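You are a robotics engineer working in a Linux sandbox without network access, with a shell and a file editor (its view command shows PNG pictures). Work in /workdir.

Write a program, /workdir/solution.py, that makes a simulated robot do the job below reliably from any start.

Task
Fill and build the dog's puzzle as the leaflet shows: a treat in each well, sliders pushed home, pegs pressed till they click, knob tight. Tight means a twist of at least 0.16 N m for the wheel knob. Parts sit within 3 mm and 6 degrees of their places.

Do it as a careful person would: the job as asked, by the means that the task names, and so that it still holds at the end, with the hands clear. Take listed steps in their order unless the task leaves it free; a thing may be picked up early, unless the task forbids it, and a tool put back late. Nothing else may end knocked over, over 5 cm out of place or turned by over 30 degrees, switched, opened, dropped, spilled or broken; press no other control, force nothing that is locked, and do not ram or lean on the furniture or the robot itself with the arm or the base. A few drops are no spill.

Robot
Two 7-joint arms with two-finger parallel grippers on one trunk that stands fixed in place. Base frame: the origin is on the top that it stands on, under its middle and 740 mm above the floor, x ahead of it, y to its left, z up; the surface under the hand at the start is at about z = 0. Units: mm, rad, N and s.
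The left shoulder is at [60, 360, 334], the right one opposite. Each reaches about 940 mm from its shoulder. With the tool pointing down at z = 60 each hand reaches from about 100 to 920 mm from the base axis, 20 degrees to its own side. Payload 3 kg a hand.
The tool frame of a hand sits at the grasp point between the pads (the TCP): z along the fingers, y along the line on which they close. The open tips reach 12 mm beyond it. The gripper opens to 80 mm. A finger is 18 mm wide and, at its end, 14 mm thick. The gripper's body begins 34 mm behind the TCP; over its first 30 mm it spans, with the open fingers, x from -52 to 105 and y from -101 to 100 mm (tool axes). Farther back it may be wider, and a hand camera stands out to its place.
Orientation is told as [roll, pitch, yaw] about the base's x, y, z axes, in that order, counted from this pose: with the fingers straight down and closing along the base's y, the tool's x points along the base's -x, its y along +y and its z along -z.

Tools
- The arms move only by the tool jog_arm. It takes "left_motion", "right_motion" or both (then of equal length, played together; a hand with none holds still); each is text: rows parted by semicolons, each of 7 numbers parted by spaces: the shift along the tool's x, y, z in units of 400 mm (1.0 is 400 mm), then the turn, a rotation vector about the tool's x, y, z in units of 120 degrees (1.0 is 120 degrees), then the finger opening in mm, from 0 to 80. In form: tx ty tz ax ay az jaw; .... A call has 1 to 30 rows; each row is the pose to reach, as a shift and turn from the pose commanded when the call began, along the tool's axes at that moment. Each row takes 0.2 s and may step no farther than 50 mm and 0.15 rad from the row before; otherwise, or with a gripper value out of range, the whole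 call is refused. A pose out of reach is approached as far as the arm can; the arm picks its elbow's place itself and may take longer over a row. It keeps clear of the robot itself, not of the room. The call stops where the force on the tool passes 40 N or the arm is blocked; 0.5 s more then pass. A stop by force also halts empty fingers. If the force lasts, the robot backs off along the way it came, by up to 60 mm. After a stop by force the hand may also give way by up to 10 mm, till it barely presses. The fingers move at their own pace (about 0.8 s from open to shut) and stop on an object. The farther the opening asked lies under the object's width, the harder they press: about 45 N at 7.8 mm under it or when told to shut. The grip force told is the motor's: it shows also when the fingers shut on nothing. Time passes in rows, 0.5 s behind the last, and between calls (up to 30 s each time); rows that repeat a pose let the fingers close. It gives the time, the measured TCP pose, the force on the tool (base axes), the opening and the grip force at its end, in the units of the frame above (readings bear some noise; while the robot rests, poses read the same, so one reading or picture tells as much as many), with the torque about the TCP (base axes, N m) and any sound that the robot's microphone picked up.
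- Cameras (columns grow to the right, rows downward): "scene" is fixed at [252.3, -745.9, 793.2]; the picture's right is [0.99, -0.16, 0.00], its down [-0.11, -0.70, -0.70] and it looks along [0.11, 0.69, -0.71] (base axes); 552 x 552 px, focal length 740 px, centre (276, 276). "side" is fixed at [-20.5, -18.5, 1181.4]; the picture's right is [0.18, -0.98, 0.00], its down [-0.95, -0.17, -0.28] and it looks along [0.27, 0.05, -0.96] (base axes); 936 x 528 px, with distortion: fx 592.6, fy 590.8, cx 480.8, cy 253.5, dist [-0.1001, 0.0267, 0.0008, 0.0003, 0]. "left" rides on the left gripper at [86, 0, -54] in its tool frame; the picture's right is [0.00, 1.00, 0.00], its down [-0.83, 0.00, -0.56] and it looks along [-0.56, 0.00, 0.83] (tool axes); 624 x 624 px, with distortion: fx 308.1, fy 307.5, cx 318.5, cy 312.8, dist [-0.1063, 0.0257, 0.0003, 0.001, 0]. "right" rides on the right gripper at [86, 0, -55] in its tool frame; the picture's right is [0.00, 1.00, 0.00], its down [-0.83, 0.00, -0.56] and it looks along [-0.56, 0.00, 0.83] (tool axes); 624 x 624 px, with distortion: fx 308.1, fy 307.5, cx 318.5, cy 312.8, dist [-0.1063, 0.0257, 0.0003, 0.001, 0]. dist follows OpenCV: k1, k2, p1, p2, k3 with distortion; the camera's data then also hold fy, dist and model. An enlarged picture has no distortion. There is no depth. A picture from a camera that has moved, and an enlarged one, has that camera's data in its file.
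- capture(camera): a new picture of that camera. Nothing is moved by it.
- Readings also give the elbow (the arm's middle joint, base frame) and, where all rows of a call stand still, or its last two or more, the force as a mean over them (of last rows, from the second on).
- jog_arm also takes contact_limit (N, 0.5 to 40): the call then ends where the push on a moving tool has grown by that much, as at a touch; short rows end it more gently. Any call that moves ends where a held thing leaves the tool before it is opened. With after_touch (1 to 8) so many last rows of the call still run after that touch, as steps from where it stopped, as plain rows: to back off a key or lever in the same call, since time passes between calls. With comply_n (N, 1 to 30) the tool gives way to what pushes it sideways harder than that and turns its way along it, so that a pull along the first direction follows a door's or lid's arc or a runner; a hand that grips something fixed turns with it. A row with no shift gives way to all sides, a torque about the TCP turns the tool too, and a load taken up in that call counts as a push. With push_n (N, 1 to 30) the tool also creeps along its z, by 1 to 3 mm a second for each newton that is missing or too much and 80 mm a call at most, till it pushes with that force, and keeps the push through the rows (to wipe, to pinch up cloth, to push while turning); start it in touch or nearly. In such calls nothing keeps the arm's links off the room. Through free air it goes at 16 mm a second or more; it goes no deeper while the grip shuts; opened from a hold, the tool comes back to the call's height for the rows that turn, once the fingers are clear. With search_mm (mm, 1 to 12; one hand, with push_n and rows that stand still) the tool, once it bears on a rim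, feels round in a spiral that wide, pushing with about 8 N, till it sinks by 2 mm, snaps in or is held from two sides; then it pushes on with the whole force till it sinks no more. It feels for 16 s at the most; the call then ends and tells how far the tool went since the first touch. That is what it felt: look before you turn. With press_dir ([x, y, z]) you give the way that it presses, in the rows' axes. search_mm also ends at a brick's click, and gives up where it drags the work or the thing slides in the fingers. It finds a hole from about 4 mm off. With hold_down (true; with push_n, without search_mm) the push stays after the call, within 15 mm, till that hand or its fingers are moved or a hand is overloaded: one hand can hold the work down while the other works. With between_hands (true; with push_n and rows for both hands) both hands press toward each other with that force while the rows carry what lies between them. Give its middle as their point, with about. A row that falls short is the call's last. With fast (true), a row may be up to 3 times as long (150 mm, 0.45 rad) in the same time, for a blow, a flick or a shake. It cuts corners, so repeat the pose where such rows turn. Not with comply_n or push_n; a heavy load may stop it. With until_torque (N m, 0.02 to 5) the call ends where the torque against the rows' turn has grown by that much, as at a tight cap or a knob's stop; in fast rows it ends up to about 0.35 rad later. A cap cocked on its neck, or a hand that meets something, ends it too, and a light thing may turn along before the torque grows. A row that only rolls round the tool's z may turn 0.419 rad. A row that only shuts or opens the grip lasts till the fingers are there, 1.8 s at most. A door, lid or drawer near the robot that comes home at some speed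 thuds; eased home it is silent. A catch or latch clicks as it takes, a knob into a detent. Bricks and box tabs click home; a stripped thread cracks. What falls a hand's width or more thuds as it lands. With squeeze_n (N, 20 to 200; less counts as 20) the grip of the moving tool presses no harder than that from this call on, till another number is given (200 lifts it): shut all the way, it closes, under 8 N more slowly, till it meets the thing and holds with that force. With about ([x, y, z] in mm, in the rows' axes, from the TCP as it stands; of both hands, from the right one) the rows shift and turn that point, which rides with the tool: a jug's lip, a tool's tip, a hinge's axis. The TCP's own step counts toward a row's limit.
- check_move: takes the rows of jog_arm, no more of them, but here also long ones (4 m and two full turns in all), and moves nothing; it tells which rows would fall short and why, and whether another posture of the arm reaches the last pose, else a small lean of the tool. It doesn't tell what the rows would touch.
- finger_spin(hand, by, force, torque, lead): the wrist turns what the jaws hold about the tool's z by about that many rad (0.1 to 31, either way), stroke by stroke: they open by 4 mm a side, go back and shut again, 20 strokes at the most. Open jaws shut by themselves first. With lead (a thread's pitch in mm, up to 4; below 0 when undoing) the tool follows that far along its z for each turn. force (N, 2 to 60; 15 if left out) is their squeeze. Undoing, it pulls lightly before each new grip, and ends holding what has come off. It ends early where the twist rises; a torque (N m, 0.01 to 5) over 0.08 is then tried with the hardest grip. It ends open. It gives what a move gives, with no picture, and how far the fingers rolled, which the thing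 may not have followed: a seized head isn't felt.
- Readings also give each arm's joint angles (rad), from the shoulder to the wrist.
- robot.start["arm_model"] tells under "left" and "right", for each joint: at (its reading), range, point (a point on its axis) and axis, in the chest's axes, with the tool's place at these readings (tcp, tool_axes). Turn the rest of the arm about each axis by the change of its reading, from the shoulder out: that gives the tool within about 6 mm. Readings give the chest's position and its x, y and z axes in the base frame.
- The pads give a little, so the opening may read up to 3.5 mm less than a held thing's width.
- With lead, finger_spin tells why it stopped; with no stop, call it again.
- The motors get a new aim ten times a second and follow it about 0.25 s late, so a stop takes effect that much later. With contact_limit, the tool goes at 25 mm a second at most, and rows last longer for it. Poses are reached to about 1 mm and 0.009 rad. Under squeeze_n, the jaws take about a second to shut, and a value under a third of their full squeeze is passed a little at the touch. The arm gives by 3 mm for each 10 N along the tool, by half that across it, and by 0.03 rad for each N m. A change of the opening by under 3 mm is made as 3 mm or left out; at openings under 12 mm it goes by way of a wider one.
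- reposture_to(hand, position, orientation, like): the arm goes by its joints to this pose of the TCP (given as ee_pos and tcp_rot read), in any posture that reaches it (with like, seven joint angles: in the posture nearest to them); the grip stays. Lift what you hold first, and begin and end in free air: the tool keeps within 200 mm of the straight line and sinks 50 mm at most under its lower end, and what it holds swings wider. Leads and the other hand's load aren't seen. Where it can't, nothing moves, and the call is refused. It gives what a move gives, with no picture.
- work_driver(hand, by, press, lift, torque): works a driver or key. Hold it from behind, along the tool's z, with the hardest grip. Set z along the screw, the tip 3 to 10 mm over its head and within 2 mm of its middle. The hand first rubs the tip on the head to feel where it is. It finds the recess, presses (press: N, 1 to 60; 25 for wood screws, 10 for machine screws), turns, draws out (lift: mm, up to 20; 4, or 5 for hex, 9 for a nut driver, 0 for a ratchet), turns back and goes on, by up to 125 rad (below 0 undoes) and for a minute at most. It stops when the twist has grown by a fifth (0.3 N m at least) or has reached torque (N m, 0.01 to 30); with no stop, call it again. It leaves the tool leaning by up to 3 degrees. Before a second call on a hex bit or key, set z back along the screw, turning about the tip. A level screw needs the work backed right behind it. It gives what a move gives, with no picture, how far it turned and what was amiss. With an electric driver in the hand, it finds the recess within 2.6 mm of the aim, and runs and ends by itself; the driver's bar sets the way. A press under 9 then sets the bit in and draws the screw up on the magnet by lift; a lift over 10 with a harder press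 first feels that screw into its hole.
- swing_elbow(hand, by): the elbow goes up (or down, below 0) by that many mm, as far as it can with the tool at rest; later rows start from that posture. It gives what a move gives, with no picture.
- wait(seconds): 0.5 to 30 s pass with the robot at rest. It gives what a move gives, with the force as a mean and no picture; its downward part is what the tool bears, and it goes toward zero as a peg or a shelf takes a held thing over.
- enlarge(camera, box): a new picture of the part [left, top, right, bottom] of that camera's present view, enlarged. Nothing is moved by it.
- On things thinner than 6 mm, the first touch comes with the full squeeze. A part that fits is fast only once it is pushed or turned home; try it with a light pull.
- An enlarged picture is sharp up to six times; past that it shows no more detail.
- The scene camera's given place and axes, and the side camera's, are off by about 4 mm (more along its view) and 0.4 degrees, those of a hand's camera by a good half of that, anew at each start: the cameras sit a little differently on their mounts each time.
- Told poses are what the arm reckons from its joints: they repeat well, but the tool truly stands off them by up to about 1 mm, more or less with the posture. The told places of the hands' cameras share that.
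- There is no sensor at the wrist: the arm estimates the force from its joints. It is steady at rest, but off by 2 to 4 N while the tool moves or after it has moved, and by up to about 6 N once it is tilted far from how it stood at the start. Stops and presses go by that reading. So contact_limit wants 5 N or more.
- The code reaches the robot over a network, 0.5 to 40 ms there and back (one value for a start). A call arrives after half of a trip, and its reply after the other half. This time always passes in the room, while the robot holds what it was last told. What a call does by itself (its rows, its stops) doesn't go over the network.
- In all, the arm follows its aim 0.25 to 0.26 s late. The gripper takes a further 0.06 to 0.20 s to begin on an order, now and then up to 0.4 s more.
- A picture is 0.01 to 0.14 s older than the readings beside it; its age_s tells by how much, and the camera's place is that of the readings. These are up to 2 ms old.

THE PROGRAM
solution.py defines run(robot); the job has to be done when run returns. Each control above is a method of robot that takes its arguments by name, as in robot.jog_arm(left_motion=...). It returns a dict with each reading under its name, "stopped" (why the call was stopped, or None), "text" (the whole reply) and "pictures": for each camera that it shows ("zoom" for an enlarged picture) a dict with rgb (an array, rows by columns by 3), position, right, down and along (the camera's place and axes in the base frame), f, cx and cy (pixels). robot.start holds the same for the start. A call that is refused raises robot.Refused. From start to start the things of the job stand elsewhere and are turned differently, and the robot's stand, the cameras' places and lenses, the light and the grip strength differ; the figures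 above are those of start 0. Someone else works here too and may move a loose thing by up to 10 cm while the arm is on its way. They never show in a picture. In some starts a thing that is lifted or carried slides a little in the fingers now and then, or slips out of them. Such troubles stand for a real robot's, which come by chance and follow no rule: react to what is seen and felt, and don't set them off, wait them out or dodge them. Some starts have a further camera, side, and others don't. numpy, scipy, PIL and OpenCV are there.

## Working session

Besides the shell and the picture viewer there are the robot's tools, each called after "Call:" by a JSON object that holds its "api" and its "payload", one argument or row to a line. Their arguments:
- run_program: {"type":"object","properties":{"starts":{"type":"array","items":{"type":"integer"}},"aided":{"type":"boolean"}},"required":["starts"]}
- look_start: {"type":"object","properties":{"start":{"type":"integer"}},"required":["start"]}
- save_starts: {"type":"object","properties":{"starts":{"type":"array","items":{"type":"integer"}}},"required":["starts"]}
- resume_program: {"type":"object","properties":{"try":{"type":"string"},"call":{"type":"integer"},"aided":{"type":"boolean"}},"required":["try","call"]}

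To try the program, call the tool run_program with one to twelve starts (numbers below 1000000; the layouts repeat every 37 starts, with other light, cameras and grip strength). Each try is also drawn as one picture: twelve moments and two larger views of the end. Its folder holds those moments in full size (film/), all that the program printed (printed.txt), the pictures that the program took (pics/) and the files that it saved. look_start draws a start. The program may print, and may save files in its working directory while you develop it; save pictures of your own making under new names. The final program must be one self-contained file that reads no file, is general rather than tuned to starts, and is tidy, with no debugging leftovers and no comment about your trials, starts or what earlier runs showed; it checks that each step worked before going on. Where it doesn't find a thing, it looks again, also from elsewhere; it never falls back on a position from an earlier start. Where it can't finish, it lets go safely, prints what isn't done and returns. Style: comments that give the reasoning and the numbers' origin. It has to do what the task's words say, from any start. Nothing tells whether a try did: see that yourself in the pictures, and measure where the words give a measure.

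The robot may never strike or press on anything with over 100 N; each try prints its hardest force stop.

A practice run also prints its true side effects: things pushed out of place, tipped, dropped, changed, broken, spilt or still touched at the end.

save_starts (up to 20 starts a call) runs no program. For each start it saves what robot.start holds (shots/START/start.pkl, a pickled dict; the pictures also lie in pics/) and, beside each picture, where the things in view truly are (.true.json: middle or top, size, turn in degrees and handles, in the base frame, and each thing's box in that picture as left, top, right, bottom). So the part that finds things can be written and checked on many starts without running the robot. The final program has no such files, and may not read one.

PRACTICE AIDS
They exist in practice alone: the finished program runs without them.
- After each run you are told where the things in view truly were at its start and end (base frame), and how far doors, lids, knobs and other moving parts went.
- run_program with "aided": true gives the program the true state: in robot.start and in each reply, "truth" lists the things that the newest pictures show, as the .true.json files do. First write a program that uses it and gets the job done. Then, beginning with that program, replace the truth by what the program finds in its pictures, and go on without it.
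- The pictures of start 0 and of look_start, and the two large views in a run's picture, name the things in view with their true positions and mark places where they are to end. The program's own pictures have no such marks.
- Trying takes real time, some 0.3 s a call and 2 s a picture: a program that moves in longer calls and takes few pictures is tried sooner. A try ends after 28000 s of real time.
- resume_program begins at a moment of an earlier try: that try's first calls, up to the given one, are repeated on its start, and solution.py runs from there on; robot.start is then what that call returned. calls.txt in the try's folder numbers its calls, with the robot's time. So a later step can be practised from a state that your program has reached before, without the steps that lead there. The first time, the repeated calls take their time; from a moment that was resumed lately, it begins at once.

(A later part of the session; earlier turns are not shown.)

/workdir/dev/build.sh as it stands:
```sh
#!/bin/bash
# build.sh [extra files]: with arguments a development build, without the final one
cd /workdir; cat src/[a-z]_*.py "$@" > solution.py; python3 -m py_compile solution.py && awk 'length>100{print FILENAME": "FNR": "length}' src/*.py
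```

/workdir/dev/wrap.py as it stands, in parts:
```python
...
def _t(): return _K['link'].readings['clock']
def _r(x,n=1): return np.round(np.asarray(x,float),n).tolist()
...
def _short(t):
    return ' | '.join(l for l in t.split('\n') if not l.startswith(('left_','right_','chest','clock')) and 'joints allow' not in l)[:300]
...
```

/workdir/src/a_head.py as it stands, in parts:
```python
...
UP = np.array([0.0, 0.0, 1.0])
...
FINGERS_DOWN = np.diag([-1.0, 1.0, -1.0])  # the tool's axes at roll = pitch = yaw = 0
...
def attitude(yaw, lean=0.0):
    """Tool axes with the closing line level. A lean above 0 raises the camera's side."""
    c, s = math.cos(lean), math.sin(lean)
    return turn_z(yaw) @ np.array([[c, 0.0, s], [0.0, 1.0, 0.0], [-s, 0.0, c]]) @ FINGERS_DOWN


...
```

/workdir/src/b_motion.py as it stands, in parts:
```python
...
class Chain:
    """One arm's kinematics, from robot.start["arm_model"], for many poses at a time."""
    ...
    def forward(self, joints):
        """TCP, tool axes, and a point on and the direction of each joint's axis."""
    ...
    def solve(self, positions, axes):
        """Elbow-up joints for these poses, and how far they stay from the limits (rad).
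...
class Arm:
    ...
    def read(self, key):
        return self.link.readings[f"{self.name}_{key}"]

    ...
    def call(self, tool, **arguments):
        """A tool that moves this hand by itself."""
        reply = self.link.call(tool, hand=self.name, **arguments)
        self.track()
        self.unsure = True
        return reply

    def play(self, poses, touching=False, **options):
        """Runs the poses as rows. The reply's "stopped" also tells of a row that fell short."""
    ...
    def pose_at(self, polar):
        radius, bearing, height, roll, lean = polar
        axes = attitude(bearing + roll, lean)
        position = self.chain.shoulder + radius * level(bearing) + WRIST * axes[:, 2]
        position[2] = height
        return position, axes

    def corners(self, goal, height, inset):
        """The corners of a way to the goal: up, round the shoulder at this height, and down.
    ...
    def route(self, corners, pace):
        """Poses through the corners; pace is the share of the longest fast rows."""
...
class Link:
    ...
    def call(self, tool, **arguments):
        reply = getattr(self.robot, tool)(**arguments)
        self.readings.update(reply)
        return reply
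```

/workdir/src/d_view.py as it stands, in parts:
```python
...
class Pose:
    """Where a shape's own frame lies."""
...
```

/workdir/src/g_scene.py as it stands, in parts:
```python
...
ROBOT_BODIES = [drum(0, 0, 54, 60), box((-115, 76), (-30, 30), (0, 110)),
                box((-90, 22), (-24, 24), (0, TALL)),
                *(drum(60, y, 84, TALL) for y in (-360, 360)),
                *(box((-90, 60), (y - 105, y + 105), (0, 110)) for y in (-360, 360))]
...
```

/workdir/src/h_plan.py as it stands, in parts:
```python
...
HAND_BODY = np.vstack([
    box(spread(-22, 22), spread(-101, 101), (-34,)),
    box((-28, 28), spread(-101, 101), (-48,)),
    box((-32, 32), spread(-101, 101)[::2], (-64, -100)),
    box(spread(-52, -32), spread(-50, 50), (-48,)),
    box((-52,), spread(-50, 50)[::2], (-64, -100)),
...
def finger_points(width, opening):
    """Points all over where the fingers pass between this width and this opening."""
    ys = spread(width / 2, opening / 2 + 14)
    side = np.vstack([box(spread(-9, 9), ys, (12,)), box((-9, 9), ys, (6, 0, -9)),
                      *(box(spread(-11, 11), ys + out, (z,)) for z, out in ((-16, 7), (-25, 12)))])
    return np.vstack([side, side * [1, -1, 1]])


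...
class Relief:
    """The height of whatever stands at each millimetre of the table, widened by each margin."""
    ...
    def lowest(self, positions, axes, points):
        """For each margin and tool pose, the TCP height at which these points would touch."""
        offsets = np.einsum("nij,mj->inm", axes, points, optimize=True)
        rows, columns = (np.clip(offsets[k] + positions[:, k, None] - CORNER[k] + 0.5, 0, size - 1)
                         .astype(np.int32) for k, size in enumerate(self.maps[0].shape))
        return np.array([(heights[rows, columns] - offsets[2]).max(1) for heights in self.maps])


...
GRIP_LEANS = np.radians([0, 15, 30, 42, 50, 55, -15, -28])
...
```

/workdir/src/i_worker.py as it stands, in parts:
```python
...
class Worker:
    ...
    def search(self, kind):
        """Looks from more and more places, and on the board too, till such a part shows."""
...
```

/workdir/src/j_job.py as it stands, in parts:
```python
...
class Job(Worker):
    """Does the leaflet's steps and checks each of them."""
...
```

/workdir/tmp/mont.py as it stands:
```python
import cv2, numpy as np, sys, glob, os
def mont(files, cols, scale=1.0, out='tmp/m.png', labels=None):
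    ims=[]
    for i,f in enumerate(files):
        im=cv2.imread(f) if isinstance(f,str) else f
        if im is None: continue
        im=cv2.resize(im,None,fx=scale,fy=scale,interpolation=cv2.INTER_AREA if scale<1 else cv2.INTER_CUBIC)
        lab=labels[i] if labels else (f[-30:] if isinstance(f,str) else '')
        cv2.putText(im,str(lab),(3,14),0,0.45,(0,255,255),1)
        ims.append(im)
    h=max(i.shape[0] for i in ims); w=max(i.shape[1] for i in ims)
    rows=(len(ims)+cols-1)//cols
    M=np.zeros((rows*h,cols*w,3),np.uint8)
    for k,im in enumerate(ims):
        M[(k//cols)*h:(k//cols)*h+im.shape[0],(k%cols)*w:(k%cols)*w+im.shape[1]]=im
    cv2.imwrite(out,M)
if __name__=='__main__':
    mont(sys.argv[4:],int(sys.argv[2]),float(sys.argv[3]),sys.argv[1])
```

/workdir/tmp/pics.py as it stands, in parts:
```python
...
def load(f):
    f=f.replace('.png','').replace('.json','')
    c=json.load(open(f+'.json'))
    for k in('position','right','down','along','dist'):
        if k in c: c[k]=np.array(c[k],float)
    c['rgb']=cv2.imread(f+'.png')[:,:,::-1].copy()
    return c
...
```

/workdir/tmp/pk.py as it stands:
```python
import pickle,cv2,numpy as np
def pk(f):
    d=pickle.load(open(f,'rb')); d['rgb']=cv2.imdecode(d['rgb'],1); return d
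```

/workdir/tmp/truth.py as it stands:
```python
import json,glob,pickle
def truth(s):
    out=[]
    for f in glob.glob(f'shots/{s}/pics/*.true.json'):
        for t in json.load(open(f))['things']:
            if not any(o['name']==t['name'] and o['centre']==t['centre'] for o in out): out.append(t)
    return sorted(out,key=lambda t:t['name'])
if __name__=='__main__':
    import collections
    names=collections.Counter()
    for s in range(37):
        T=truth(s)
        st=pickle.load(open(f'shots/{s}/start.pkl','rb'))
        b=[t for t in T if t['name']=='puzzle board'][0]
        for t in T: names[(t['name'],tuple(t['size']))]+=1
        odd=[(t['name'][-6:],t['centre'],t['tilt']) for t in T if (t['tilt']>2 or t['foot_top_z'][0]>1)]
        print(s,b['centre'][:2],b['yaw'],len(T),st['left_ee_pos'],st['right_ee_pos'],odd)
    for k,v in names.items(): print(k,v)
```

```bash
cd /workdir/tmp; python3 u10.py; cd ..; grep -n "approach\|reposture\|swing_elbow\|out of reach" runs/019_start0/log.txt | awk '{q=$NF; if (q>0.6 || q<-0.6 || /REFUSED/ || /reach/ || /repost/) print}' | sed 's/  */ /g; s/\.0\b//g; s/, /,/g' | cut -c1-230 | head -60
```

```text
0 left 13 [-3.   3.   1.4] board [-1.18 -0.45  0.77] sd [0.24 0.28] fingers [-0.67 -0.52  0.78] sd [0.29 0.27] ee [-0.17 -0.45  0.78] sd [0.22 0.46]
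0 right 10 [ 0.9 -0.8  2.5] board [0.63 0.52 0.69] sd [1.   1.42] fingers [0.67 0.47 0.68] sd [0.9  1.19] ee [-0.35  0.08  0.67] sd [0.73 0.98]
17 left 35 [-3.2 -2.1  1. ] board [0.54 1.5  0.73] sd [0.55 0.86] fingers [-0.01  0.55  0.67] sd [0.86 1.06] ee [-0.33  0.16  0.67] sd [0.76 0.85]
17 right 8 [-3.  -0.1  3.6] board [-1.55  3.51  0.58] sd [4.09 4.53] fingers [-0.93 -0.1   0.75] sd [0.62 0.66] ee [-0.51  0.45  0.75] sd [0.55 0.62]
2 left 13 [ 2.6 -1.9 -2.7] board [ 0.45 -0.39  0.83] sd [0.22 0.15] fingers [ 0.17 -0.17  0.83] sd [0.33 0.18] ee [-0.19  0.03  0.83] sd [0.26 0.24]
2 right 17 [-2.2  1.7  0.3] board [-1.17  1.    0.71] sd [0.38 0.29] fingers [-0.93  0.77  0.72] sd [0.42 0.4 ] ee [-0.39  0.52  0.72] sd [0.34 0.37]
9 left 18 [-3.5  1.3  2.3] board [-0.24  0.01  0.79] sd [0.42 0.24] fingers [-0.06 -0.06  0.79] sd [0.49 0.29] ee [ 0.02 -0.69  0.79] sd [0.5  0.48]
9 right 15 [ 1.9 -0.7 -1.2] board [-0.57 -1.24  0.77] sd [0.63 0.38] fingers [-0.75 -1.08  0.74] sd [0.95 0.65] ee [-0.9  -0.52  0.74] sd [0.74 0.42]
61:[ 87.9] approach left [238.9,53.4,19.8] yaw -30 lean 15 hover 79.79 cost 0.51 ok q3 0.65
66:[ 95.9] approach left [410.4,-8.5,46.3] yaw -120 lean 15 hover 107.6 cost 2.18 ok q3 0.61
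74:[ 104.4] approach left [217,99.3,21.2] yaw -90 lean 30 hover 81.18 cost 0.86 ok q3 0.69
77:[ 106.1] approach left [213.3,99.1,21.2] yaw -75 lean 30 hover 81.18 cost 0.81 ok q3 0.68
90:[ 126.5] approach right [143.6,256.5,20.8] yaw -60 lean 55 hover 80.81 cost 1.62 ok q3 0.82
104:[ 141.1] approach right [188.8,341.7,19.8] yaw 165 lean -28 hover 79.82 cost 0.89 REFUSED q3 -0.1
106:[ 141.1] approach right [187.6,342.5,18.9] yaw 180 lean -15 hover 135 cost 1.26 REFUSED q3 -0.1
108:[ 141.1] approach right [188.8,343.2,19.8] yaw -165 lean -28 hover 79.82 cost 1.12 REFUSED q3 -0.1
110:[ 141.1] approach right [189.9,341.4,19.9] yaw -15 lean 42 hover 79.94 cost 1.13 REFUSED q3 -0.1
112:[ 141.1] approach right [188.3,338.5,22] yaw -60 lean 50 hover 81.98 cost 1.49 REFUSED q3 -0.1
119:[ 153.3] approach right [320.8,70.2,46.7] yaw -165 lean 55 hover 106.66 cost 3.04 REFUSED q3 0.18
123:[ 157.9] approach right [323.5,71,47] yaw -60 lean 50 hover 106.98 cost 2.77 REFUSED q3 -0.09
145:[ 184.8] approach right [195.3,35.4,21.4] yaw -120 lean -28 hover 81.36 cost 1.38 ok q3 0.71
170:[ 221.2] approach left [186,21,19.6] yaw 90 lean -22 hover 79.62 cost 0.58 REFUSED q3 0.27
200:[ 275.7] approach left [57.5,-155.3,16.7] yaw 140 lean 15 hover 76.73 cost 0.96 REFUSED q3 -0.39
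207:[ 289.6] approach left [180.2,13.1,17.4] yaw -30 lean -12 hover 77.45 cost 0.41 ok q3 2.28
210:[ 294] approach left [176.2,12.6,18.4] yaw -120 lean -24 hover 78.41 cost 0.46 ok q3 2.69
212:[ 295.2] call jog_arm left {} left hand out of reach,approached as far as the arm can: row 2 (row 2: joint 3,6 at its end (1 is at the shoulder); short by 12 mm and 0.017 rad) at [177.2,12.3,68.5] F [-1.1,0.1,0.1] q3 2.86
213:[ 296.6] call jog_arm left {'contact_limit': 8} left hand out of reach,approached as far as the arm can: row 4 (row 4: joint 3,6 at its end (1 is at the shoulder); short by 7 mm and 0.017 rad) at [177.7,13.6,56.4] F [0.6,-0.4,
218:[ 301.2] approach left [166.8,-3.2,17] yaw -150 lean -0 hover 77 cost 0.49 ok q3 2.4
223:[ 307.9] call swing_elbow left {'by': 61.837417414299466} left hand out of reach,approached as far as the arm can: row 1 at [166.6,-3.1,87.1] F [-1.4,0.2,-0.9] q3 2.49
224:[ 309] call jog_arm left {} left hand out of reach,approached as far as the arm can: row 2 (row 2: joint 5,6 at its end (1 is at the shoulder); short by 30 mm and 0.017 rad) at [166.8,-2.2,113.5] F [-0.5,-0.3,0.1] q3 2.72
227:[ 310.8] call swing_elbow left {'by': 50.267389300552395} left hand out of reach,approached as far as the arm can: row 1 at [166,-1.3,118.9] F [0.2,-1,0.7] q3 2.71
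228:[ 311.6] call jog_arm left {} left hand out of reach,approached as far as the arm can: row 1 (row 1: joint 5,6 at its end (1 is at the shoulder); short by 28 mm and 0 rad) at [166,-1.4,118.9] F [0.3,-1.1,0.7] q3 2.71
231:[ 313.3] call swing_elbow left {'by': 50.12570923176929} left hand out of reach,approached as far as the arm can: row 1 at [166.1,-1.2,119.7] F [-0.3,-1,0.7] q3 2.71
232:[ 314.1] call jog_arm left {} left hand out of reach,approached as far as the arm can: row 1 (row 1: joint 5,6 at its end (1 is at the shoulder); short by 24 mm and 0 rad) at [166,-0.2,122.5] F [-0.2,-0.9,0.8] q3 2.7
235:[ 315.1] call swing_elbow left {'by': 49.04948085641979} left hand out of reach,approached as far as the arm can: row 1 at [165.8,-0.6,122] F [-0.1,-0.7,0.4] q3 2.7
236:[ 315.9] call jog_arm left {} left hand out of reach,approached as far as the arm can: row 1 (row 1: joint 5,6 at its end (1 is at the shoulder); short by 19 mm and 0.017 rad) at [165.8,0.9,129.2] F [-0.8,0.2,0.4] q3 2.69
239:[ 316.8] call swing_elbow left {'by': 46.25529646581276} left hand out of reach,approached as far as the arm can: row 1 at [165.7,0.8,129.2] F [-0.8,0.3,0.4] q3 2.69
240:[ 317.6] call jog_arm left {} left hand out of reach,approached as far as the arm can: row 1 (row 1: joint 5,6 at its end (1 is at the shoulder); short by 20 mm and 0 rad) at [165.9,0.7,132.1] F [-1,0.9,0.3] q3 2.68
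243:[ 318.6] call swing_elbow left {'by': 45.532362396021426} left hand out of reach,approached as far as the arm can: row 1 at [165.9,0.8,132] F [-0.9,0.8,0.3] q3 2.68
244:[ 319.4] call jog_arm left {} left hand out of reach,approached as far as the arm can: row 1 (row 1: joint 5,6 at its end (1 is at the shoulder); short by 31 mm and 0 rad) at [165.1,2.1,135.2] F [-0.9,-0.4,-0.8] q3 2.66
247:[ 320.3] call swing_elbow left {'by': 43.588851532143735} left hand out of reach,approached as far as the arm can: row 1 at [165,2.1,135.2] F [-1,-0.4,-0.8] q3 2.66
248:[ 321.1] call jog_arm left {} left hand out of reach,approached as far as the arm can: row 1 (row 1: joint 5,6 at its end (1 is at the shoulder); short by 29 mm and 0 rad) at [165,2.2,138] F [-0.5,-0.9,-1.3] q3 2.65
251:[ 322.1] call swing_elbow left {'by': 42.22989873899178} left hand out of reach,approached as far as the arm can: row 1 at [165.1,2.2,138] F [-0.4,-1,-1.2] q3 2.65
252:[ 323] approach left [171.3,15.3,18.1] yaw -135 lean -0 hover 78.1 cost 0.39 ok q3 2.51
256:[ 329.7] call jog_arm left {'fast': True} left hand out of reach,approached as far as the arm can: row 1 (row 1: joint 5,6 at its end (1 is at the shoulder); short by 93 mm and 0 rad) at [170.8,14.9,107.5] F [-0.6,-0.7,0.1] q3
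```

```bash
cd /workdir; for s in 17 2 9; do echo == $s; grep -n "approach\|reposture\|swing_elbow\|out of reach" runs/019_start$s/log.txt | awk '{q=$NF; if (q>0.6 || q<-0.6 || /REFUSED/ || /reach/ || /repost/) print}' | sed 's/  */ /g; s/\.0\b//g; s/, /,/g' | cut -c1-230 | head -24; done; python3 - <<'E'
import pickle,numpy as np
s=pickle.load(open('shots/0/start.pkl','rb'))
for h in('left','right'):
    m=s['arm_model'][h]; print(h,np.round(m['range'],2).tolist(), np.round(m['point']).tolist(), np.round(m['axis'],2).tolist(), m['at'])
E
```

```text
== 17
52:[ 58] approach left [266.3,-232,46.8] yaw -90 lean -0 hover 106.75 cost 2.17 ok q3 0.71
82:[ 90] approach left [248.7,-192.1,46.3] yaw 150 lean 15 hover 106.32 cost 2.15 REFUSED q3 -0.31
83:[ 90] approach left [248.7,-192.2,46.3] yaw 180 lean 15 hover 106.32 cost 2.35 REFUSED q3 -0.31
84:[ 90] approach left [248.7,-192.1,46.3] yaw 120 lean 15 hover 106.32 cost 2.35 REFUSED q3 -0.31
93:[ 100.9] approach right [204.9,370.2,21.2] yaw -150 lean -15 hover 81.21 cost 1.19 REFUSED q3 -0.4
95:[ 100.9] approach right [206.3,370.1,22.4] yaw -165 lean -28 hover 82.4 cost 2.2 REFUSED q3 -0.4
129:[ 150] approach right [221.8,107.4,20.9] yaw 91 lean 42 hover 80.88 cost 2.37 ok q3 0.61
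137:[ 169.3] approach left [327.1,-94.1,47.1] yaw -135 lean -48 hover 107.12 cost 2.92 ok q3 1.03
170:[ 205] approach right [180,301.4,20.9] yaw -0 lean 42 hover 135 cost 1.93 REFUSED q3 -0.25
172:[ 205] approach right [178.8,301.4,19.9] yaw 180 lean -28 hover 79.92 cost 2.5 REFUSED q3 -0.25
178:[ 214] approach right [182.3,300.3,28.5] yaw 150 lean -28 hover 88.52 cost 0.99 REFUSED q3 -0.25
180:[ 218.9] approach right [181.3,299.3,28.5] yaw 120 lean -28 hover 88.52 cost 1.19 ok q3 0.61
189:[ 232.4] approach right [193.8,243.9,28.5] yaw -165 lean -28 hover 88.52 cost 0.99 REFUSED q3 -0.32
191:[ 232.4] approach right [193.8,242.4,28.5] yaw 165 lean -28 hover 88.52 cost 0.99 REFUSED q3 -0.32
193:[ 232.4] approach right [193.1,241.2,28.5] yaw 135 lean -28 hover 88.52 cost 0.99 REFUSED q3 -0.32
201:[ 248.1] approach right [217.7,-105.7,48.1] yaw -150 lean -28 hover 108.15 cost 2.32 ok q3 0.71
204:[ 249.4] approach right [219.1,-108.6,47.4] yaw -135 lean -37 hover 107.4 cost 2.48 ok q3 0.7
247:[ 296.7] approach left [351.6,41.4,16.8] yaw -90 lean -21 hover 76.76 cost 0.37 ok q3 0.75
254:[ 303.1] call swing_elbow left {'by': 40.879301204671265} left hand out of reach,approached as far as the arm can: row 1 at [352.1,42.8,76.3] F [2.5,-1.2,0.4] q3 0.66
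255:[ 304.3] approach left [354,38,14.5] yaw -60 lean -0 hover 74.5 cost 0.16 ok q3 0.62
260:[ 310.1] approach left [276.6,-206.4,67.4] yaw -60 lean -0 hover 127.4 cost 0.6 ok q3 0.64
268:[ 314.7] approach left [346.2,39.6,16] yaw -105 lean -24 hover 76 cost 0.65 ok q3 0.97
273:[ 318.2] call swing_elbow left {'by': 67.99797955625138} at [346.4,39.4,119] F [1.7,0,-0.2] q3 1.26
388:[ 441.1] call swing_elbow left {'by': 11.474034623820444} at [363.3,46.7,77.8] F [2.8,0.5,-0.6] q3 0.62
== 2
79:[ 111.1] approach right [176.1,-64.4,21.2] yaw 15 lean 30 hover 81.18 cost 0.95 ok q3 0.65
92:[ 126.9] approach left [85.3,-114.9,17] yaw 90 lean -0 hover 77 cost 0.5 REFUSED q3 -0.41
94:[ 126.9] approach left [85.3,-114.9,17] yaw 120 lean -0 hover 77 cost 0.5 REFUSED q3 -0.41
96:[ 126.9] approach left [85.3,-114.9,17] yaw 150 lean -0 hover 77 cost 0.5 REFUSED q3 -0.41
124:[ 160.8] approach right [142,119.6,19.8] yaw -105 lean -28 hover 79.82 cost 0.99 REFUSED q3 -0.24
126:[ 160.8] approach right [143.3,118.9,19.8] yaw -135 lean -28 hover 79.82 cost 0.99 REFUSED q3 -0.24
128:[ 160.8] approach right [144,117.6,19.8] yaw -165 lean -28 hover 79.82 cost 0.99 REFUSED q3 -0.24
130:[ 160.8] approach right [144,116.1,19.8] yaw 165 lean -28 hover 79.82 cost 0.99 REFUSED q3 -0.24
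132:[ 167.2] approach right [142.1,119.8,19.9] yaw 75 lean 30 hover 79.89 cost 1.02 ok q3 1.02
136:[ 172.8] call jog_arm right {} right hand out of reach,approached as far as the arm can: row 2 (row 2: the arm would meet the other arm; short by 15 mm and 0 rad) at [140.9,119.5,75.9] F [0.4,0,1.1] q3 1.07
138:[ 173.7] call swing_elbow right {'by': 82.17025331161278} right hand out of reach,approached as far as the arm can: row 1 at [140.8,119.6,75.7] F [0,-0.1,0.3] q3 1.04
139:[ 175.3] approach right [295.7,-177.6,47.3] yaw 60 lean 30 hover 107.29 cost 2.43 ok q3 1.46
147:[ 181.4] call swing_elbow right {'by': 27.557068865456586} at [296.3,-176.1,107.3] F [0,-0.2,0.2] q3 1.38
148:[ 182.9] approach right [416.4,116.8,20.5] yaw 45 lean -0 hover 80.5 cost 0.15 ok q3 0.8
224:[ 447.9] approach left [207.6,-341.4,24.4] yaw -178 lean -15 hover 84.42 cost 0.76 REFUSED q3 -0.46
226:[ 447.9] approach left [209,-341.4,25.4] yaw 2 lean 30 hover 135 cost 1.62 REFUSED q3 -0.46
261:[ 504.6] approach right [345.6,-0.2,57.4] yaw -135 lean -40 hover 117.38 cost 0.79 REFUSED q3 -0.11
262:[ 504.6] approach right [341.8,2,57.4] yaw -105 lean -40 hover 117.38 cost 0.79 REFUSED q3 -0.11
263:[ 504.6] approach right [347.8,-8.4,57.4] yaw 165 lean -40 hover 117.38 cost 1.39 REFUSED q3 -0.11
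264:[ 509.6] approach right [337.4,-14.4,57.4] yaw 75 lean -40 hover 117.38 cost 1.39 ok q3 1.25
267:[ 510.9] call jog_arm right {} right hand out of reach,approached as far as the arm can: row 2 (row 2: joint 6 at its end (1 is at the shoulder); short by 10 mm and 0 rad) at [336.7,-13.8,106.9] F [-0.7,-2.7,-0.2] q3 1.02
268:[ 511.8] call jog_arm right {'contact_limit': 8} right hand out of reach,approached as far as the arm can: row 2 (row 2: joint 6 at its end (1 is at the shoulder); short by 6 mm and 0 rad) at [337.6,-13.8,103.3] F [-2.5,-1.3,0
270:[ 524.3] call jog_arm right {'push_n': 8,'search_mm': 3.5,'press_dir': [0.6373081098398596,-5.849893754501389e-20,0.770609092297999]} right hand out of reach,approached as far as the arm can: row 2 (row 2: joint 6 at its end (
273:[ 526.2] call swing_elbow right {'by': 58.63316879670515} right hand out of reach,approached as far as the arm can: row 1 at [337.1,-14,117.9] F [-2.1,-0.7,-0.2] q3 0.87
== 9
35:[ 57.2] approach left [324,90.6,45] yaw -75 lean -0 hover 105 cost 2.44 ok q3 0.64
72:[ 104] approach right [545.4,283.5,21.6] yaw 90 lean -15 hover 81.6 cost 0.74 ok q3 0.65
100:[ 143.5] approach right [151,-5.4,19.6] yaw 180 lean -15 hover 79.6 cost 0.83 REFUSED q3 0.11
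102:[ 143.5] approach right [150.8,-4.7,21.9] yaw -150 lean -15 hover 81.89 cost 1.06 REFUSED q3 0.11
104:[ 143.5] approach right [150.8,-6.2,21.9] yaw 150 lean -15 hover 81.89 cost 1.23 REFUSED q3 0.11
106:[ 143.5] approach left [150.8,-6.2,21.9] yaw 150 lean -15 hover 81.89 cost 1.06 REFUSED q3 -0.21
108:[ 143.5] approach left [151,-5.4,19.6] yaw 180 lean -15 hover 79.6 cost 0.83 REFUSED q3 -0.21
110:[ 143.5] approach left [150.8,-4.7,21.9] yaw -150 lean -15 hover 81.89 cost 1.13 REFUSED q3 -0.21
112:[ 143.5] approach right [152.2,-4.7,21.4] yaw -165 lean -28 hover 81.36 cost 1.34 REFUSED q3 0.11
114:[ 143.5] approach left [152.2,-4.7,21.4] yaw -165 lean -28 hover 81.36 cost 1.34 REFUSED q3 -0.21
116:[ 151.1] approach right [152.1,-6.9,21.1] yaw -30 lean 30 hover 81.06 cost 1.34 ok q3 1.15
119:[ 153.4] approach right [152.7,-4.6,22.3] yaw 45 lean 30 hover 82.31 cost 2.47 ok q3 0.84
129:[ 168.8] approach left [209.9,100.9,57.3] yaw -30 lean 30 hover 117.29 cost 3.14 ok q3 0.65
137:[ 175.8] approach left [151.2,-5.3,18.9] yaw 45 lean 15 hover 78.92 cost 0.73 ok q3 0.83
150:[ 195.5] approach right [283.2,427.8,27.6] yaw 45 lean -15 hover 87.62 cost 0.76 ok q3 0.79
154:[ 200.7] call jog_arm right {} right hand out of reach,approached as far as the arm can: row 2 (row 2: the arm would meet the other arm; short by 20 mm and 0 rad) at [279.5,428.6,76.4] F [1.5,0.1,-3.1] q3 0.75
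156:[ 202.1] approach right [325.2,226.4,46.3] yaw 30 lean -15 hover 106.32 cost 2.17 ok q3 0.81
165:[ 210.1] approach right [365,379.9,22.8] yaw 98 lean -15 hover 82.77 cost 0.67 ok q3 0.69
170:[ 217] approach right [271.3,227.9,46.5] yaw 150 lean 16 hover 106.45 cost 2.23 ok q3 0.74
173:[ 218.1] call jog_arm right {} right hand out of reach,approached as far as the arm can: row 1 (row 1: the arm would meet the other arm; short by 3 mm and 0.035 rad) at [272.3,230.4,106.9] F [1,1.1,-0.2] q3 0.74
174:[ 219] call jog_arm right {'contact_limit': 8} right hand out of reach,approached as far as the arm can: row 2 (row 2: the arm would meet the other arm; short by 7 mm and 0 rad) at [272.5,229.4,104.8] F [0.7,0.4,-0.4] q3 0.74
179:[ 221.4] approach right [274.7,227.4,46.5] yaw 150 lean 17 hover 106.53 cost 1.89 REFUSED q3 0.34
180:[ 221.4] approach right [274,228.2,46.5] yaw 180 lean 17 hover 106.53 cost 1.89 REFUSED q3 0.34
263:[ 488.1] approach left [169.1,-217,25.1] yaw 122 lean 50 hover 85.11 cost 1.57 REFUSED q3 0.45
left [[-2.86, 2.86], [-1.73, 1.73], [-2.86, 2.86], [0.1, 3.04], [-2.86, 2.86], [-0.58, 3.12], [-3.65, 2.08]] [[60.0, 360.0, 0.0], [60.0, 360.0, 0.0], [-2.0, 355.0, 310.0], [79.0, 360.0, 326.0], [427.0, 381.0, 146.0], [427.0, 381.0, 146.0], [515.0, 387.0, 39.0]] [[0.0, 0.0, -1.0], [-0.08, 1.0, 0.0], [0.2, 0.01, -0.98], [-0.06, 1.0, 0.0], [-0.77, -0.05, 0.64], [-0.06, 1.0, 0.0], [-0.0, 0.0, 1.0]] [-0.07557, -0.19705, 0.0171, 2.45638, 0.00436, 0.88191, -0.06178]
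right [[-2.86, 2.86], [-1.73, 1.73], [-2.86, 2.86], [0.1, 3.04], [-2.86, 2.86], [-0.58, 3.12], [-3.65, 2.08]] [[60.0, -360.0, 0.0], [60.0, -360.0, 0.0], [137.0, -318.0, 304.0], [204.0, -276.0, 281.0], [514.0, -79.0, 142.0], [514.0, -79.0, 142.0], [588.0, -31.0, 35.0]] [[0.0, 0.0, 1.0], [-0.47, 0.88, 0.0], [0.24, 0.13, 0.96], [-0.53, 0.85, 0.02], [0.71, 0.45, -0.54], [-0.54, 0.84, 0.0], [0.0, 0.0, -1.0]] [0.49358, 0.28082, 0.06877, 1.86349, -0.02251, 0.99606, 0.57194]
```

```bash
cd /workdir; ls runs/019_start0 | grep -v '^v\|scene' ; head -c 600 runs/019_start0/calls.txt; echo; sed -n 186,212p runs/019_start0/log.txt | sed 's/  */ /g; s/\.0\b//g; s/, /,/g' | cut -c1-200; grep -n "reposture\|no way\|Giving" -r runs/019_start0/log.txt runs/019_start17/log.txt | cut -c1-300 | head
```

```text
calls.txt
film
film.png
loc.pkl
log.txt
pics
printed.txt
solution.py
1 0.1 s check_move
2 1.5 s jog_arm
3 1.5 s check_move
4 4.1 s jog_arm
5 4.2 s capture
6 4.3 s capture
7 9.7 s jog_arm
8 9.8 s check_move
9 11.5 s jog_arm
10 11.6 s capture
11 11.7 s check_move
12 13.3 s jog_arm
13 13.4 s capture
14 13.5 s check_move
15 15.1 s jog_arm
16 15.1 s capture
17 18.1 s jog_arm
18 18.2 s check_move
19 20.5 s jog_arm
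20 20.6 s capture
21 20.7 s check_move
22 22.2 s jog_arm
23 22.3 s capture
24 22.4 s check_move
25 24.0 s jog_arm
26 24.0 s capture
27 25.9 s check_move
28 28.7 s jog_arm
29 28.7 s capture
30 31.0 s enlarge
31 31.4 s enlarge
32 31.6 s enlarge
33 31.9 s enla
[ 241.5] approach left [322.7,19.8,44.4] yaw -45 lean -0 hover 104.4 cost 1.86 ok q3 0.38
[ 241.5] board [101] [386.4,19.9] -89.71 score 0.79 moved [-0.1,-0.7] [([388,20,37],-90,0)]
[ 241.5] load v102 [-0.4,-0.8,9] change [-0.6,-0.8,-0.8] [-0,-5.3,0] score 0.75 base [321.6,19.5,95.4] yaw -30 tilt 5 dir 133 [([323,20,95],74,0)]
[ 244.3] lower left err [0.2,-0.1,0.1] F [-0.9,-0.2,-0.3]
[ 246.7] board [103] [386.8,19.8] -89.73 score 0.79 moved [0.4,-0.1] [([388,20,37],-90,0)]
[ 246.7] note v104 measure treat 7 0.91 1 [-1.3,-65.3,16] yaw -0 tilt 0 dir 0 ([323,21,16],77,0)
[ 246.7] ==== treat 8 attempt 0 call 239
[ 258.8] call swing_elbow right {'by': 31.46755530237749} at [319.8,-689,346.4] F [-1.1,0.5,-1] q3 -0.39
[ 264.8] locate v111 treat [477,-291,7.5] -> None 0.6s
[ 264.8] locate v112 treat [485.6,-225.9,27.5] -> None 0.4s
[ 267.1] locate v114 treat [477,-285,7.5] -> None 0.4s
[ 267.1] locate v115 treat [492,-282,7.5] -> None 0.5s
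[ 272.1] locate v118 treat [51,-153,7.5] -> [55.3,-153.5,11] yaw 49.9 tilt 91 dir -40 0.62 0.93 [([50,-154,11],-129,90)] 0.6s
[ 272.1] plan treat [55.3,-153.5,11] yaw 49.9 tilt 91 dir -40 -> (np.float64(7.22),'left',([177,15,0.5],1.5707963267948966,-2.0239911617206457e-16)) 0.6s
[ 275.7] approach left [57.5,-155.3,16.7] yaw 140 lean 15 hover 76.73 cost 0.96 REFUSED q3 -0.39
[ 275.7] plan treat [55.3,-153.5,11] yaw 49.9 tilt 91 dir -40 -> (np.float64(8.17),'left',([234,-27,0.5],1.5707963267948966,1.5707963267948966)) 0.8s
[ 280] approach left [57.5,-155.3,16.7] yaw -40 lean -15 hover 76.73 cost 0.98 ok q3 0.46
[ 280] locate v120 treat [55.3,-153.5,11] -> [48.8,-154.9,11.2] yaw 51 tilt 87 dir -39 0.69 0.95 [([50,-154,11],-129,90)] 0.1s
[ 280] plan treat [48.8,-154.9,11.2] yaw 51 tilt 87 dir -39 -> (np.float64(8.02),'left',([177,15,0.5],1.5707963267948966,-0.5235987755982994)) 0.3s
[ 284.1] lower left err [-0.2,-0.2,0.1] F [-0.1,1.6,-1.4]
[ 286.3] grip treat gap 20.2 load [4.9,0,5] 
[ 289.6] approach left [180.2,13.1,17.4] yaw -30 lean -12 hover 77.45 cost 0.41 ok q3 2.28
[ 289.6] load v122 [5.1,-0.5,5.3] change [0.2,-0.5,0.3] [-0,11.9,-0] score 0.82 base [177.1,14.6,70] yaw 59.9 tilt 102 dir -30 [([178,15,70],-121,87)]
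treat 8: the treat can't be put in its place as it is held
[ 294] approach left [176.2,12.6,18.4] yaw -120 lean -24 hover 78.41 cost 0.46 ok q3 2.69
[ 294] load v124 [4.8,-1.2,4.9] change [-0.3,-0.7,-0.4] [-0,3.1,-0] score 0.83 base [177.2,15.3,72.1] yaw -29.9 tilt 93 dir -120 [([178,15,71],152,100)]
[ 295.2] call jog_arm left {} left hand out of reach,approached as far as the arm can: row 2 (row 2: joint 3,6 at its end (1 is at the shoulder); short by 12 mm and 0.017 rad) at [177.2,12.3,68.5] F [
runs/019_start0/log.txt:225:treat 8: it found no way there; nothing moved
runs/019_start0/log.txt:229:treat 8: it found no way there; nothing moved
runs/019_start0/log.txt:233:treat 8: it found no way there; nothing moved
runs/019_start0/log.txt:237:treat 8: it found no way there; nothing moved
runs/019_start0/log.txt:241:treat 8: it found no way there; nothing moved
runs/019_start0/log.txt:245:treat 8: it found no way there; nothing moved
runs/019_start0/log.txt:249:treat 8: it found no way there; nothing moved
runs/019_start0/log.txt:250:Giving up: treat 8 failed 8 times
runs/019_start17/log.txt:408:Giving up: knob failed 8 times
```

```bash
cd /workdir/tmp; cat > k1.py <<'E'
from vz import *
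import re
st=pickle.load(open('/workdir/shots/0/start.pkl','rb'))
CH={h:Chain(st['arm_model'][h],np.array(st['chest position'])) for h in('left','right')}
rows=[]
for s in(0,2,9,17):
    prev={}
    for l in open(f'/workdir/runs/019_start{s}/log.txt'):
        m=re.search(r'approach (\w+) \[(.*?)\] yaw (\S+) lean (\S+) hover (\S+) cost \S+ (\w+) q3 (\S+)',l)
        if not m: continue
        h=m[1]; p=np.array(eval(m[2])); p[2]=float(m[5]); ax=attitude(math.radians(float(m[3])),math.radians(float(m[4])))
        q,mg=CH[h].solve(p,ax); q=q[0]
        if m[6]=='ok':
            rows.append((abs(float(m[7])),s,h,p.round().tolist(),m[3],m[4],q.round(2).tolist(),prev.get(h))); prev[h]=float(m[7])
rows.sort(key=lambda r:-r[0])
for r in rows[:32]: print(*r)
print(len(rows)); Q=np.array([r[6] for r in rows]); print(np.percentile(Q[:,5],[0,2,5,10,20,50]),np.percentile(abs(Q[:,4]),[50,80,90,95,100]))
E
python3 k1.py
```

```text
2.69 0 left [176.0, 13.0, 78.0] -120 -24 [1.32, 0.11, 0.0, 2.74, 1.64, 0.29, -2.38] 2.28
2.51 0 left [171.0, 15.0, 78.0] -135 -0 [1.26, 0.09, 0.0, 2.83, -0.0, 0.22, -1.1] 2.4
2.4 0 left [167.0, -3.0, 77.0] -150 -0 [1.28, 0.12, 0.0, 2.78, -0.0, 0.24, -1.33] 2.69
2.28 0 left [180.0, 13.0, 77.0] -30 -12 [1.08, 0.12, 0.0, 2.79, -1.14, 0.12, 1.69] 0.46
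2.1 2 right [292.0, -177.0, 123.0] 75 30 [0.79, -0.05, 0.0, 2.74, -0.31, 0.94, -0.27] 1.74
1.74 2 right [403.0, -487.0, 99.0] 75 30 [-0.24, 0.06, 0.0, 2.72, -1.01, 0.63, -0.63] 1.36
1.46 2 right [296.0, -178.0, 107.0] 60 30 [0.73, 0.02, 0.0, 2.7, -0.2, 0.93, -0.16] 1.02
1.36 2 right [291.0, -126.0, 123.0] 60 15 [0.81, -0.08, 0.0, 2.78, -0.09, 0.7, -0.16] 0.99
1.25 2 right [337.0, -14.0, 117.0] 75 -40 [0.92, 0.12, 0.0, 2.58, 2.29, 0.33, -2.62] -0.12
1.16 9 right [208.0, 182.0, 117.0] -105 -48 [1.31, 0.87, 0.0, 1.31, -0.0, 1.8, -3.14] -0.5
1.15 9 right [152.0, -7.0, 81.0] -30 30 [1.23, 0.11, 0.0, 2.74, 1.24, 0.55, 0.59] 0.56
1.03 17 left [327.0, -94.0, 107.0] -135 -48 [0.84, 0.4, 0.0, 2.24, 1.2, 0.92, -2.49] 0.19
1.02 2 right [142.0, 120.0, 80.0] 75 30 [1.39, 0.51, 0.0, 2.02, 0.04, 1.13, 0.05] 0.27
0.99 2 right [342.0, -516.0, 98.0] -30 15 [-0.51, -0.01, 0.0, 2.8, 0.01, 0.62, 0.01] 0.64
0.98 9 right [544.0, 71.0, 81.0] 127 -28 [0.64, 0.68, 0.0, 1.78, 0.69, 0.82, -2.1] 0.35
0.97 17 left [346.0, 40.0, 76.0] -105 -24 [0.87, 0.22, 0.0, 2.59, 1.34, 0.35, -2.25] 0.48
0.97 17 left [364.0, 48.0, 76.0] -105 -25 [0.81, 0.23, 0.0, 2.57, 1.31, 0.38, -2.27] -0.55
0.96 9 left [175.0, -219.0, 85.0] 32 42 [1.25, 0.53, 0.0, 2.06, 1.2, 0.77, 0.81] 0.52
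0.95 2 left [166.0, -5.0, 76.0] -135 -0 [1.29, 0.13, 0.0, 2.78, -0.0, 0.24, -1.07] 0.26
0.89 17 left [363.0, 48.0, 80.0] 165 54 [0.93, 0.23, 0.0, 2.66, -2.32, 0.76, -0.23] 0.97
0.84 9 right [153.0, -5.0, 82.0] 45 30 [1.23, 0.23, 0.0, 2.49, 0.28, 0.92, 0.22] 1.15
0.83 9 left [151.0, -5.0, 79.0] 45 15 [1.41, 0.12, 0.0, 2.75, 1.1, 0.24, 1.13] 0.65
0.82 0 right [144.0, 256.0, 81.0] -60 55 [1.35, 0.56, 0.0, 2.08, 2.0, 0.65, 0.56] None
0.82 17 left [363.0, 48.0, 78.0] -90 -21 [0.89, 0.23, 0.0, 2.58, 1.4, 0.23, -2.05] 0.55
0.81 9 right [325.0, 226.0, 106.0] 30 -15 [1.15, 0.54, 0.0, 2.0, -0.38, 0.42, 0.96] 0.79
0.8 2 right [416.0, 117.0, 80.0] 45 -0 [0.93, 0.53, 0.0, 2.04, -0.0, 0.57, 0.14] 1.46
0.79 9 right [283.0, 428.0, 88.0] 45 -15 [1.31, 1.09, 0.0, 1.04, -0.19, 0.79, 0.64] 0.84
0.75 17 left [352.0, 41.0, 77.0] -90 -21 [0.92, 0.23, 0.0, 2.58, 1.44, 0.22, -2.05] 0.58
0.74 9 right [271.0, 228.0, 106.0] 150 16 [1.28, 0.57, 0.0, 1.86, -0.38, 0.81, -1.06] 0.69
0.71 0 right [195.0, 35.0, 81.0] -120 -28 [1.21, 0.34, 0.0, 2.31, 0.09, 0.98, -3.05] 0.57
0.71 17 left [266.0, -232.0, 107.0] -90 -0 [1.24, 0.54, 0.0, 1.92, -0.0, 0.68, -0.34] 0.41
0.71 17 right [218.0, -106.0, 108.0] -150 -28 [0.93, -0.0, 0.0, 2.73, 0.24, 0.88, -2.93] 0.52
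199
[0.05   0.1092 0.194  0.24   0.32   0.62  ] [0.11  0.754 1.224 1.345 2.32 ]
```

```bash
cd /workdir; grep -n "reposture\|swing_elbow" runs/019_start0/calls.txt | head -20; cat > dev/m_flip.py <<'E'
def _j(h): return _r(h.read('joint angles'),2)
def _to(h,joints):
    tcp,axes=h.chain.forward(np.array([joints]))[:2]
    rot=Rotation.from_matrix(axes[0]@FINGERS_DOWN).as_euler('xyz')
    t=_t()
    try:
        r=h.call('reposture_to',position=tcp[0].tolist(),orientation=rot.tolist(),like=list(map(float,joints)))
        print('ok',_r(joints,2),'->',_j(h),_r(h.position),round(_t()-t,1),_short(r['text'])[:150]); return True
    except h.link.robot.Refused as e:
        print('refused',_r(joints,2),_r(tcp[0]),e); return False
def MAIN(robot):
    job=Job(robot); L,R=job.hands
    print(_j(L),_r(L.position),_j(R),_r(R.position))
    now=np.array(L.read('joint angles'))
    home=np.array([0,0,0,1.9,0,math.pi-1.9,0])
    if not _to(L,home):
        lifted=now.copy(); lifted[1]=0; lifted[3]=1.9
        if not _to(L,lifted):
            for s in (.33,.66,1): _to(L,now+s*(lifted-now))
        now=np.array(L.read('joint angles'))
        if not _to(L,home):
            for s in (.25,.5,.75,1): _to(L,now+s*(home-now))
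    print(_j(L),_r(L.position))
    rng=np.random.default_rng(0); out=[]; rel=Relief(ROBOT_BODIES)
    def go(h,polar):
        goal=Pose(*h.pose_at(polar)); r=h.play([(*p,h.jaw) for p in h.route(h.corners(goal,200,0),0.9)],fast=True); print(h.name,polar,_j(h),r['stopped'])
    go(R,(450,0.2,250,0,0))
    for bearing in (0.9,1.45):
        go(L,(420,bearing,350,0,0)); n=0; rng=np.random.default_rng(0)
        while n<(420 if bearing<1 else 140):
            p=np.array([rng.uniform(30,340),rng.uniform(-560,480),rng.choice([20,47])]); ax=attitude(rng.uniform(0,6.28),rng.choice(GRIP_LEANS))
            if bearing>1 and p[1]<120: continue
            if rel.lowest(p[None],ax[None],np.vstack([HAND_BODY,finger_points(20,32)]))[0,0]>p[2]: continue
            q,m=R.chain.solve([p,p+60*UP],[ax,ax])
            if m.min()<0.06: continue
            goal=Pose(p+60*UP,ax); poses=[(*x,32) for x in R.route(R.corners(goal,180,0.4),0.7)]+[(p,ax,32)]
            picks=np.unique(np.linspace(0,len(poses)-1,30).astype(int))
            try: t=robot.check_move(**R.rows([poses[k] for k in picks]))['text']
            except robot.Refused as e: t='REF '+str(e)
            out.append((bearing,p,ax,len(picks),t)); n+=1
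        pickle.dump(out,open('checks.pkl','wb'))
E
dev/build.sh dev/wrap.py dev/m_flip.py
```

```text
157:157 134.4 s swing_elbow
263:263 226.1 s swing_elbow
302:302 258.8 s swing_elbow
359:359 307.9 s swing_elbow
363:363 310.8 s swing_elbow
367:367 313.3 s swing_elbow
370:370 315.1 s swing_elbow
373:373 316.8 s swing_elbow
376:376 318.6 s swing_elbow
379:379 320.3 s swing_elbow
382:382 322.1 s swing_elbow
```

Call:
{"api": "resume_program", "payload": {
  "try": "019_start0",
  "call": 364
}}

```text
start 0: the program ran to its end; ended at 314 s after 9 calls; force stops 0; side effects: puzzle treat1 is still touched; picture: runs/020_start0/film.png
truly, at the start (base frame, mm): puzzle board middle [388.0, 20.0, 37.0], turned -90.0 degrees; round dog treat middle [565.0, 263.0, 8.0], turned 44.0 degrees; round dog treat middle [369.0, 200.0, 11.0], turned -3.0 degrees; round dog treat middle [570.0, 72.0, 8.0], turned 163.0 degrees; round dog treat middle [138.0, 262.0, 8.0], turned -97.0 degrees; round dog treat middle [184.0, 343.0, 8.0], turned -36.0 degrees; round dog treat middle [479.0, 378.0, 8.0], turned -174.0 degrees; round dog treat middle [214.0, 102.0, 8.0], turned 12.0 degrees; round dog treat middle [234.0, 54.0, 8.0], turned 79.0 degrees; window wheel middle [479.0, 261.0, 11.0], turned -86.0 degrees; wheel collar middle [575.0, 531.0, 5.0], turned -65.0 degrees; puzzle slider middle [537.0, -69.0, 14.0], turned -169.0 degrees; puzzle slider middle [378.0, -194.0, 14.0], turned 78.0 degrees; red cone middle [555.0, -332.0, 21.0], turned 95.0 degrees; yellow cone middle [538.0, -207.0, 21.0], turned 9.0 degrees; blue cone middle [296.0, -319.0, 21.0], turned 71.0 degrees
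truly, at the end (base frame, mm): puzzle board middle [388.0, 20.0, 37.0], turned -90.0 degrees; round dog treat middle [460.0, 21.0, 16.0], turned 29.0 degrees; round dog treat middle [204.0, -164.0, 387.0], turned 144.0 degrees; round dog treat middle [411.0, 49.0, 16.0], turned 135.0 degrees; round dog treat middle [451.0, -98.0, 16.0], turned -125.0 degrees; round dog treat middle [325.0, 76.0, 16.0], turned 69.0 degrees; round dog treat middle [323.0, 21.0, 16.0], turned 77.0 degrees; round dog treat middle [450.0, 139.0, 16.0], turned 42.0 degrees; round dog treat middle [414.0, -5.0, 16.0], turned -12.0 degrees; window wheel middle [479.0, 261.0, 11.0], turned -86.0 degrees; wheel collar middle [575.0, 531.0, 5.0], turned -65.0 degrees; puzzle slider middle [537.0, -69.0, 14.0], turned -169.0 degrees; puzzle slider middle [378.0, -194.0, 14.0], turned 78.0 degrees; red cone middle [555.0, -332.0, 21.0], turned 95.0 degrees; yellow cone middle [538.0, -207.0, 21.0], turned 9.0 degrees; blue cone middle [296.0, -319.0, 21.0], turned 71.0 degrees
Traceback (most recent call last):
  File "solution.py", line 2258, in run
    try: MAIN(robot)
         ~~~~^^^^^^^
  File "solution.py", line 2292, in MAIN
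    go(L,(420,bearing,350,0,0)); n=0; rng=np.random.default_rng(0)
    ~~^^^^^^^^^^^^^^^^^^^^^^^^^
  File "solution.py", line 2289, in go
    goal=Pose(*h.pose_at(polar)); r=h.play([(*p,h.jaw) for p in h.route(h.corners(goal,200,0),0.9)],fast=True); print(h.name,polar,_j(h),r['stopped'])
                                    ~~~~~~^^^^^^^^^^^^^^^^^^^^^^^^^^^^^^^^^^^^^^^^^^^^^^^^^^^^^^^^^^^^^^^^^^^^
  File "solution.py", line 195, in play
    reply = dict(self.link.call("jog_arm", **self.rows(part), **options))
                 ~~~~~~~~~~~~~~^^^^^^^^^^^^^^^^^^^^^^^^^^^^^^^^^^^^^^^^^
  File "solution.py", line 2199, in _lcall
    r=_lc(s,tool,**a); _K['calls']=_K.get('calls',0)+1
  File "solution.py", line 300, in call
    reply = getattr(self.robot, tool)(**arguments)
Refused: row 1 steps farther than a row can; nothing moved
2, -0.0] None
Traceback (most recent call last):
  File "solution.py", line 2258, in run
    try: MAIN(robot)
         ~~~~^^^^^^^
  File "solution.py", line 2292, in MAIN
    go(L,(420,bearing,350,0,0)); n=0; rng=np.random.default_rng(0)
    ~~^^^^^^^^^^^^^^^^^^^^^^^^^
  File "solution.py", line 2289, in go
    goal=Pose(*h.pose_at(polar)); r=h.play([(*p,h.jaw) for p in h.route(h.corners(goal,200,0),0.9)],fast=True); print(h.name,polar,_j(h),r['stopped'])
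                                    ~~~~~~^^^^^^^^^^^^^^^^^^^^^^^^^^^^^^^^^^^^^^^^^^^^^^^^^^^^^^^^^^^^^^^^^^^^
  File "solution.py", line 195, in play
    reply = dict(self.link.call("jog_arm", **self.rows(part), **options))
                 ~~~~~~~~~~~~~~^^^^^^^^^^^^^^^^^^^^^^^^^^^^^^^^^^^^^^^^^
  File "solution.py", line 2199, in _lcall
    r=_lc(s,tool,**a); _K['calls']=_K.get('calls',0)+1
  File "solution.py", line 300, in call
    reply = getattr(self.robot, tool)(**arguments)
Refused: row 1 steps farther than a row can; nothing moved
 t 314.1
```

```bash
cd /workdir; head -24 runs/020_start0/log.txt | cut -c1-260
```

```text
[-1.51, -0.36, 2.71, 2.24, -2.85, -0.57, 1.51] [166.0, -1.1, 118.5] [-0.46, -0.44, -0.41, 2.45, -0.18, 1.11, 0.15] [318.9, -688.4, 346.4]
refused [0.0, 0.0, 0.0, 1.9, 0.0, 1.24, 0.0] [620.5, 360.0, 396.8] it found no way there; nothing moved
[ 312.4]       call reposture_to left {'position': [202.36129801521662, -158.25395305692615, 394.21329958529867], 'orientation': [0.6700100937510955, -0.23421511274198226, -2.728988277722495]}  at [202.6, -157.6, 395.0] F [-1.2, -0.3, -1.2] q3 2.45
ok [-1.51, 0.0, 2.71, 1.9, -2.85, -0.57, 1.51] -> [-1.24, 0.0, 2.45, 1.9, -2.86, -0.56, 1.51] [202.6, -157.6, 395.0] 1.5 
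refused [0.0, 0.0, 0.0, 1.9, 0.0, 1.24, 0.0] [620.5, 360.0, 396.8] it found no way there; nothing moved
refused [-0.93, 0.0, 1.84, 1.9, -2.14, -0.11, 1.13] [381.2, -198.9, 483.3] it found no way there; nothing moved
refused [-0.62, 0.0, 1.22, 1.9, -1.43, 0.34, 0.75] [616.9, -40.2, 531.5] it found no way there; nothing moved
refused [-0.31, 0.0, 0.61, 1.9, -0.71, 0.79, 0.38] [696.1, 220.7, 474.4] it found no way there; nothing moved
refused [0.0, 0.0, 0.0, 1.9, 0.0, 1.24, 0.0] [620.5, 360.0, 396.8] it found no way there; nothing moved
[-1.24, 0.0, 2.45, 1.9, -2.86, -0.56, 1.51] [202.6, -157.6, 395.0]
right (450, 0.2, 250, 0, 0) [0.13, -0.18, 0.07, 2.5, 0.01, 0.82, -0.0] None
Traceback (most recent call last):
  File "solution.py", line 2258, in run
    try: MAIN(robot)
         ~~~~^^^^^^^
  File "solution.py", line 2292, in MAIN
    go(L,(420,bearing,350,0,0)); n=0; rng=np.random.default_rng(0)
    ~~^^^^^^^^^^^^^^^^^^^^^^^^^
  File "solution.py", line 2289, in go
    goal=Pose(*h.pose_at(polar)); r=h.play([(*p,h.jaw) for p in h.route(h.corners(goal,200,0),0.9)],fast=True); print(h.name,polar,_j(h),r['stopped'])
                                    ~~~~~~^^^^^^^^^^^^^^^^^^^^^^^^^^^^^^^^^^^^^^^^^^^^^^^^^^^^^^^^^^^^^^^^^^^^
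  File "solution.py", line 195, in play
    reply = dict(self.link.call("jog_arm", **self.rows(part), **options))
                 ~~~~~~~~~~~~~~^^^^^^^^^^^^^^^^^^^^^^^^^^^^^^^^^^^^^^^^^
```

```bash
cd /workdir; python3 - <<'E'
s=open('dev/m_flip.py').read()
a=s.index("    if not _to(L,home):\n        lifted"); b=s.index("    print(_j(L),_r(L.position))\n    rng")
s=s[:a]+'''    lifted=now.copy(); lifted[1]=0; lifted[3]=1.9; _to(L,lifted)
    def step(**d):
        q=np.array(L.read('joint angles'))
        for k,v in d.items(): q[int(k[1])-1]+=v
        print(d,end=' '); return _to(L,q)
    step(q1=-0.3); step(q3=-0.4); step(q6=0.4); step(q5=0.6); step(q1=0.5,q3=-0.5); step(q7=-0.6)
    for _ in range(3):
        now=np.array(L.read('joint angles'))
        if _to(L,home): break
        for s in (.5,.25,.12):
            if _to(L,now+s*(home-now)): break
    return
'''+s[b:]
open('dev/m_flip2.py','w').write(s)
E
dev/build.sh dev/wrap.py dev/m_flip2.py
```

```text
(no output)
```

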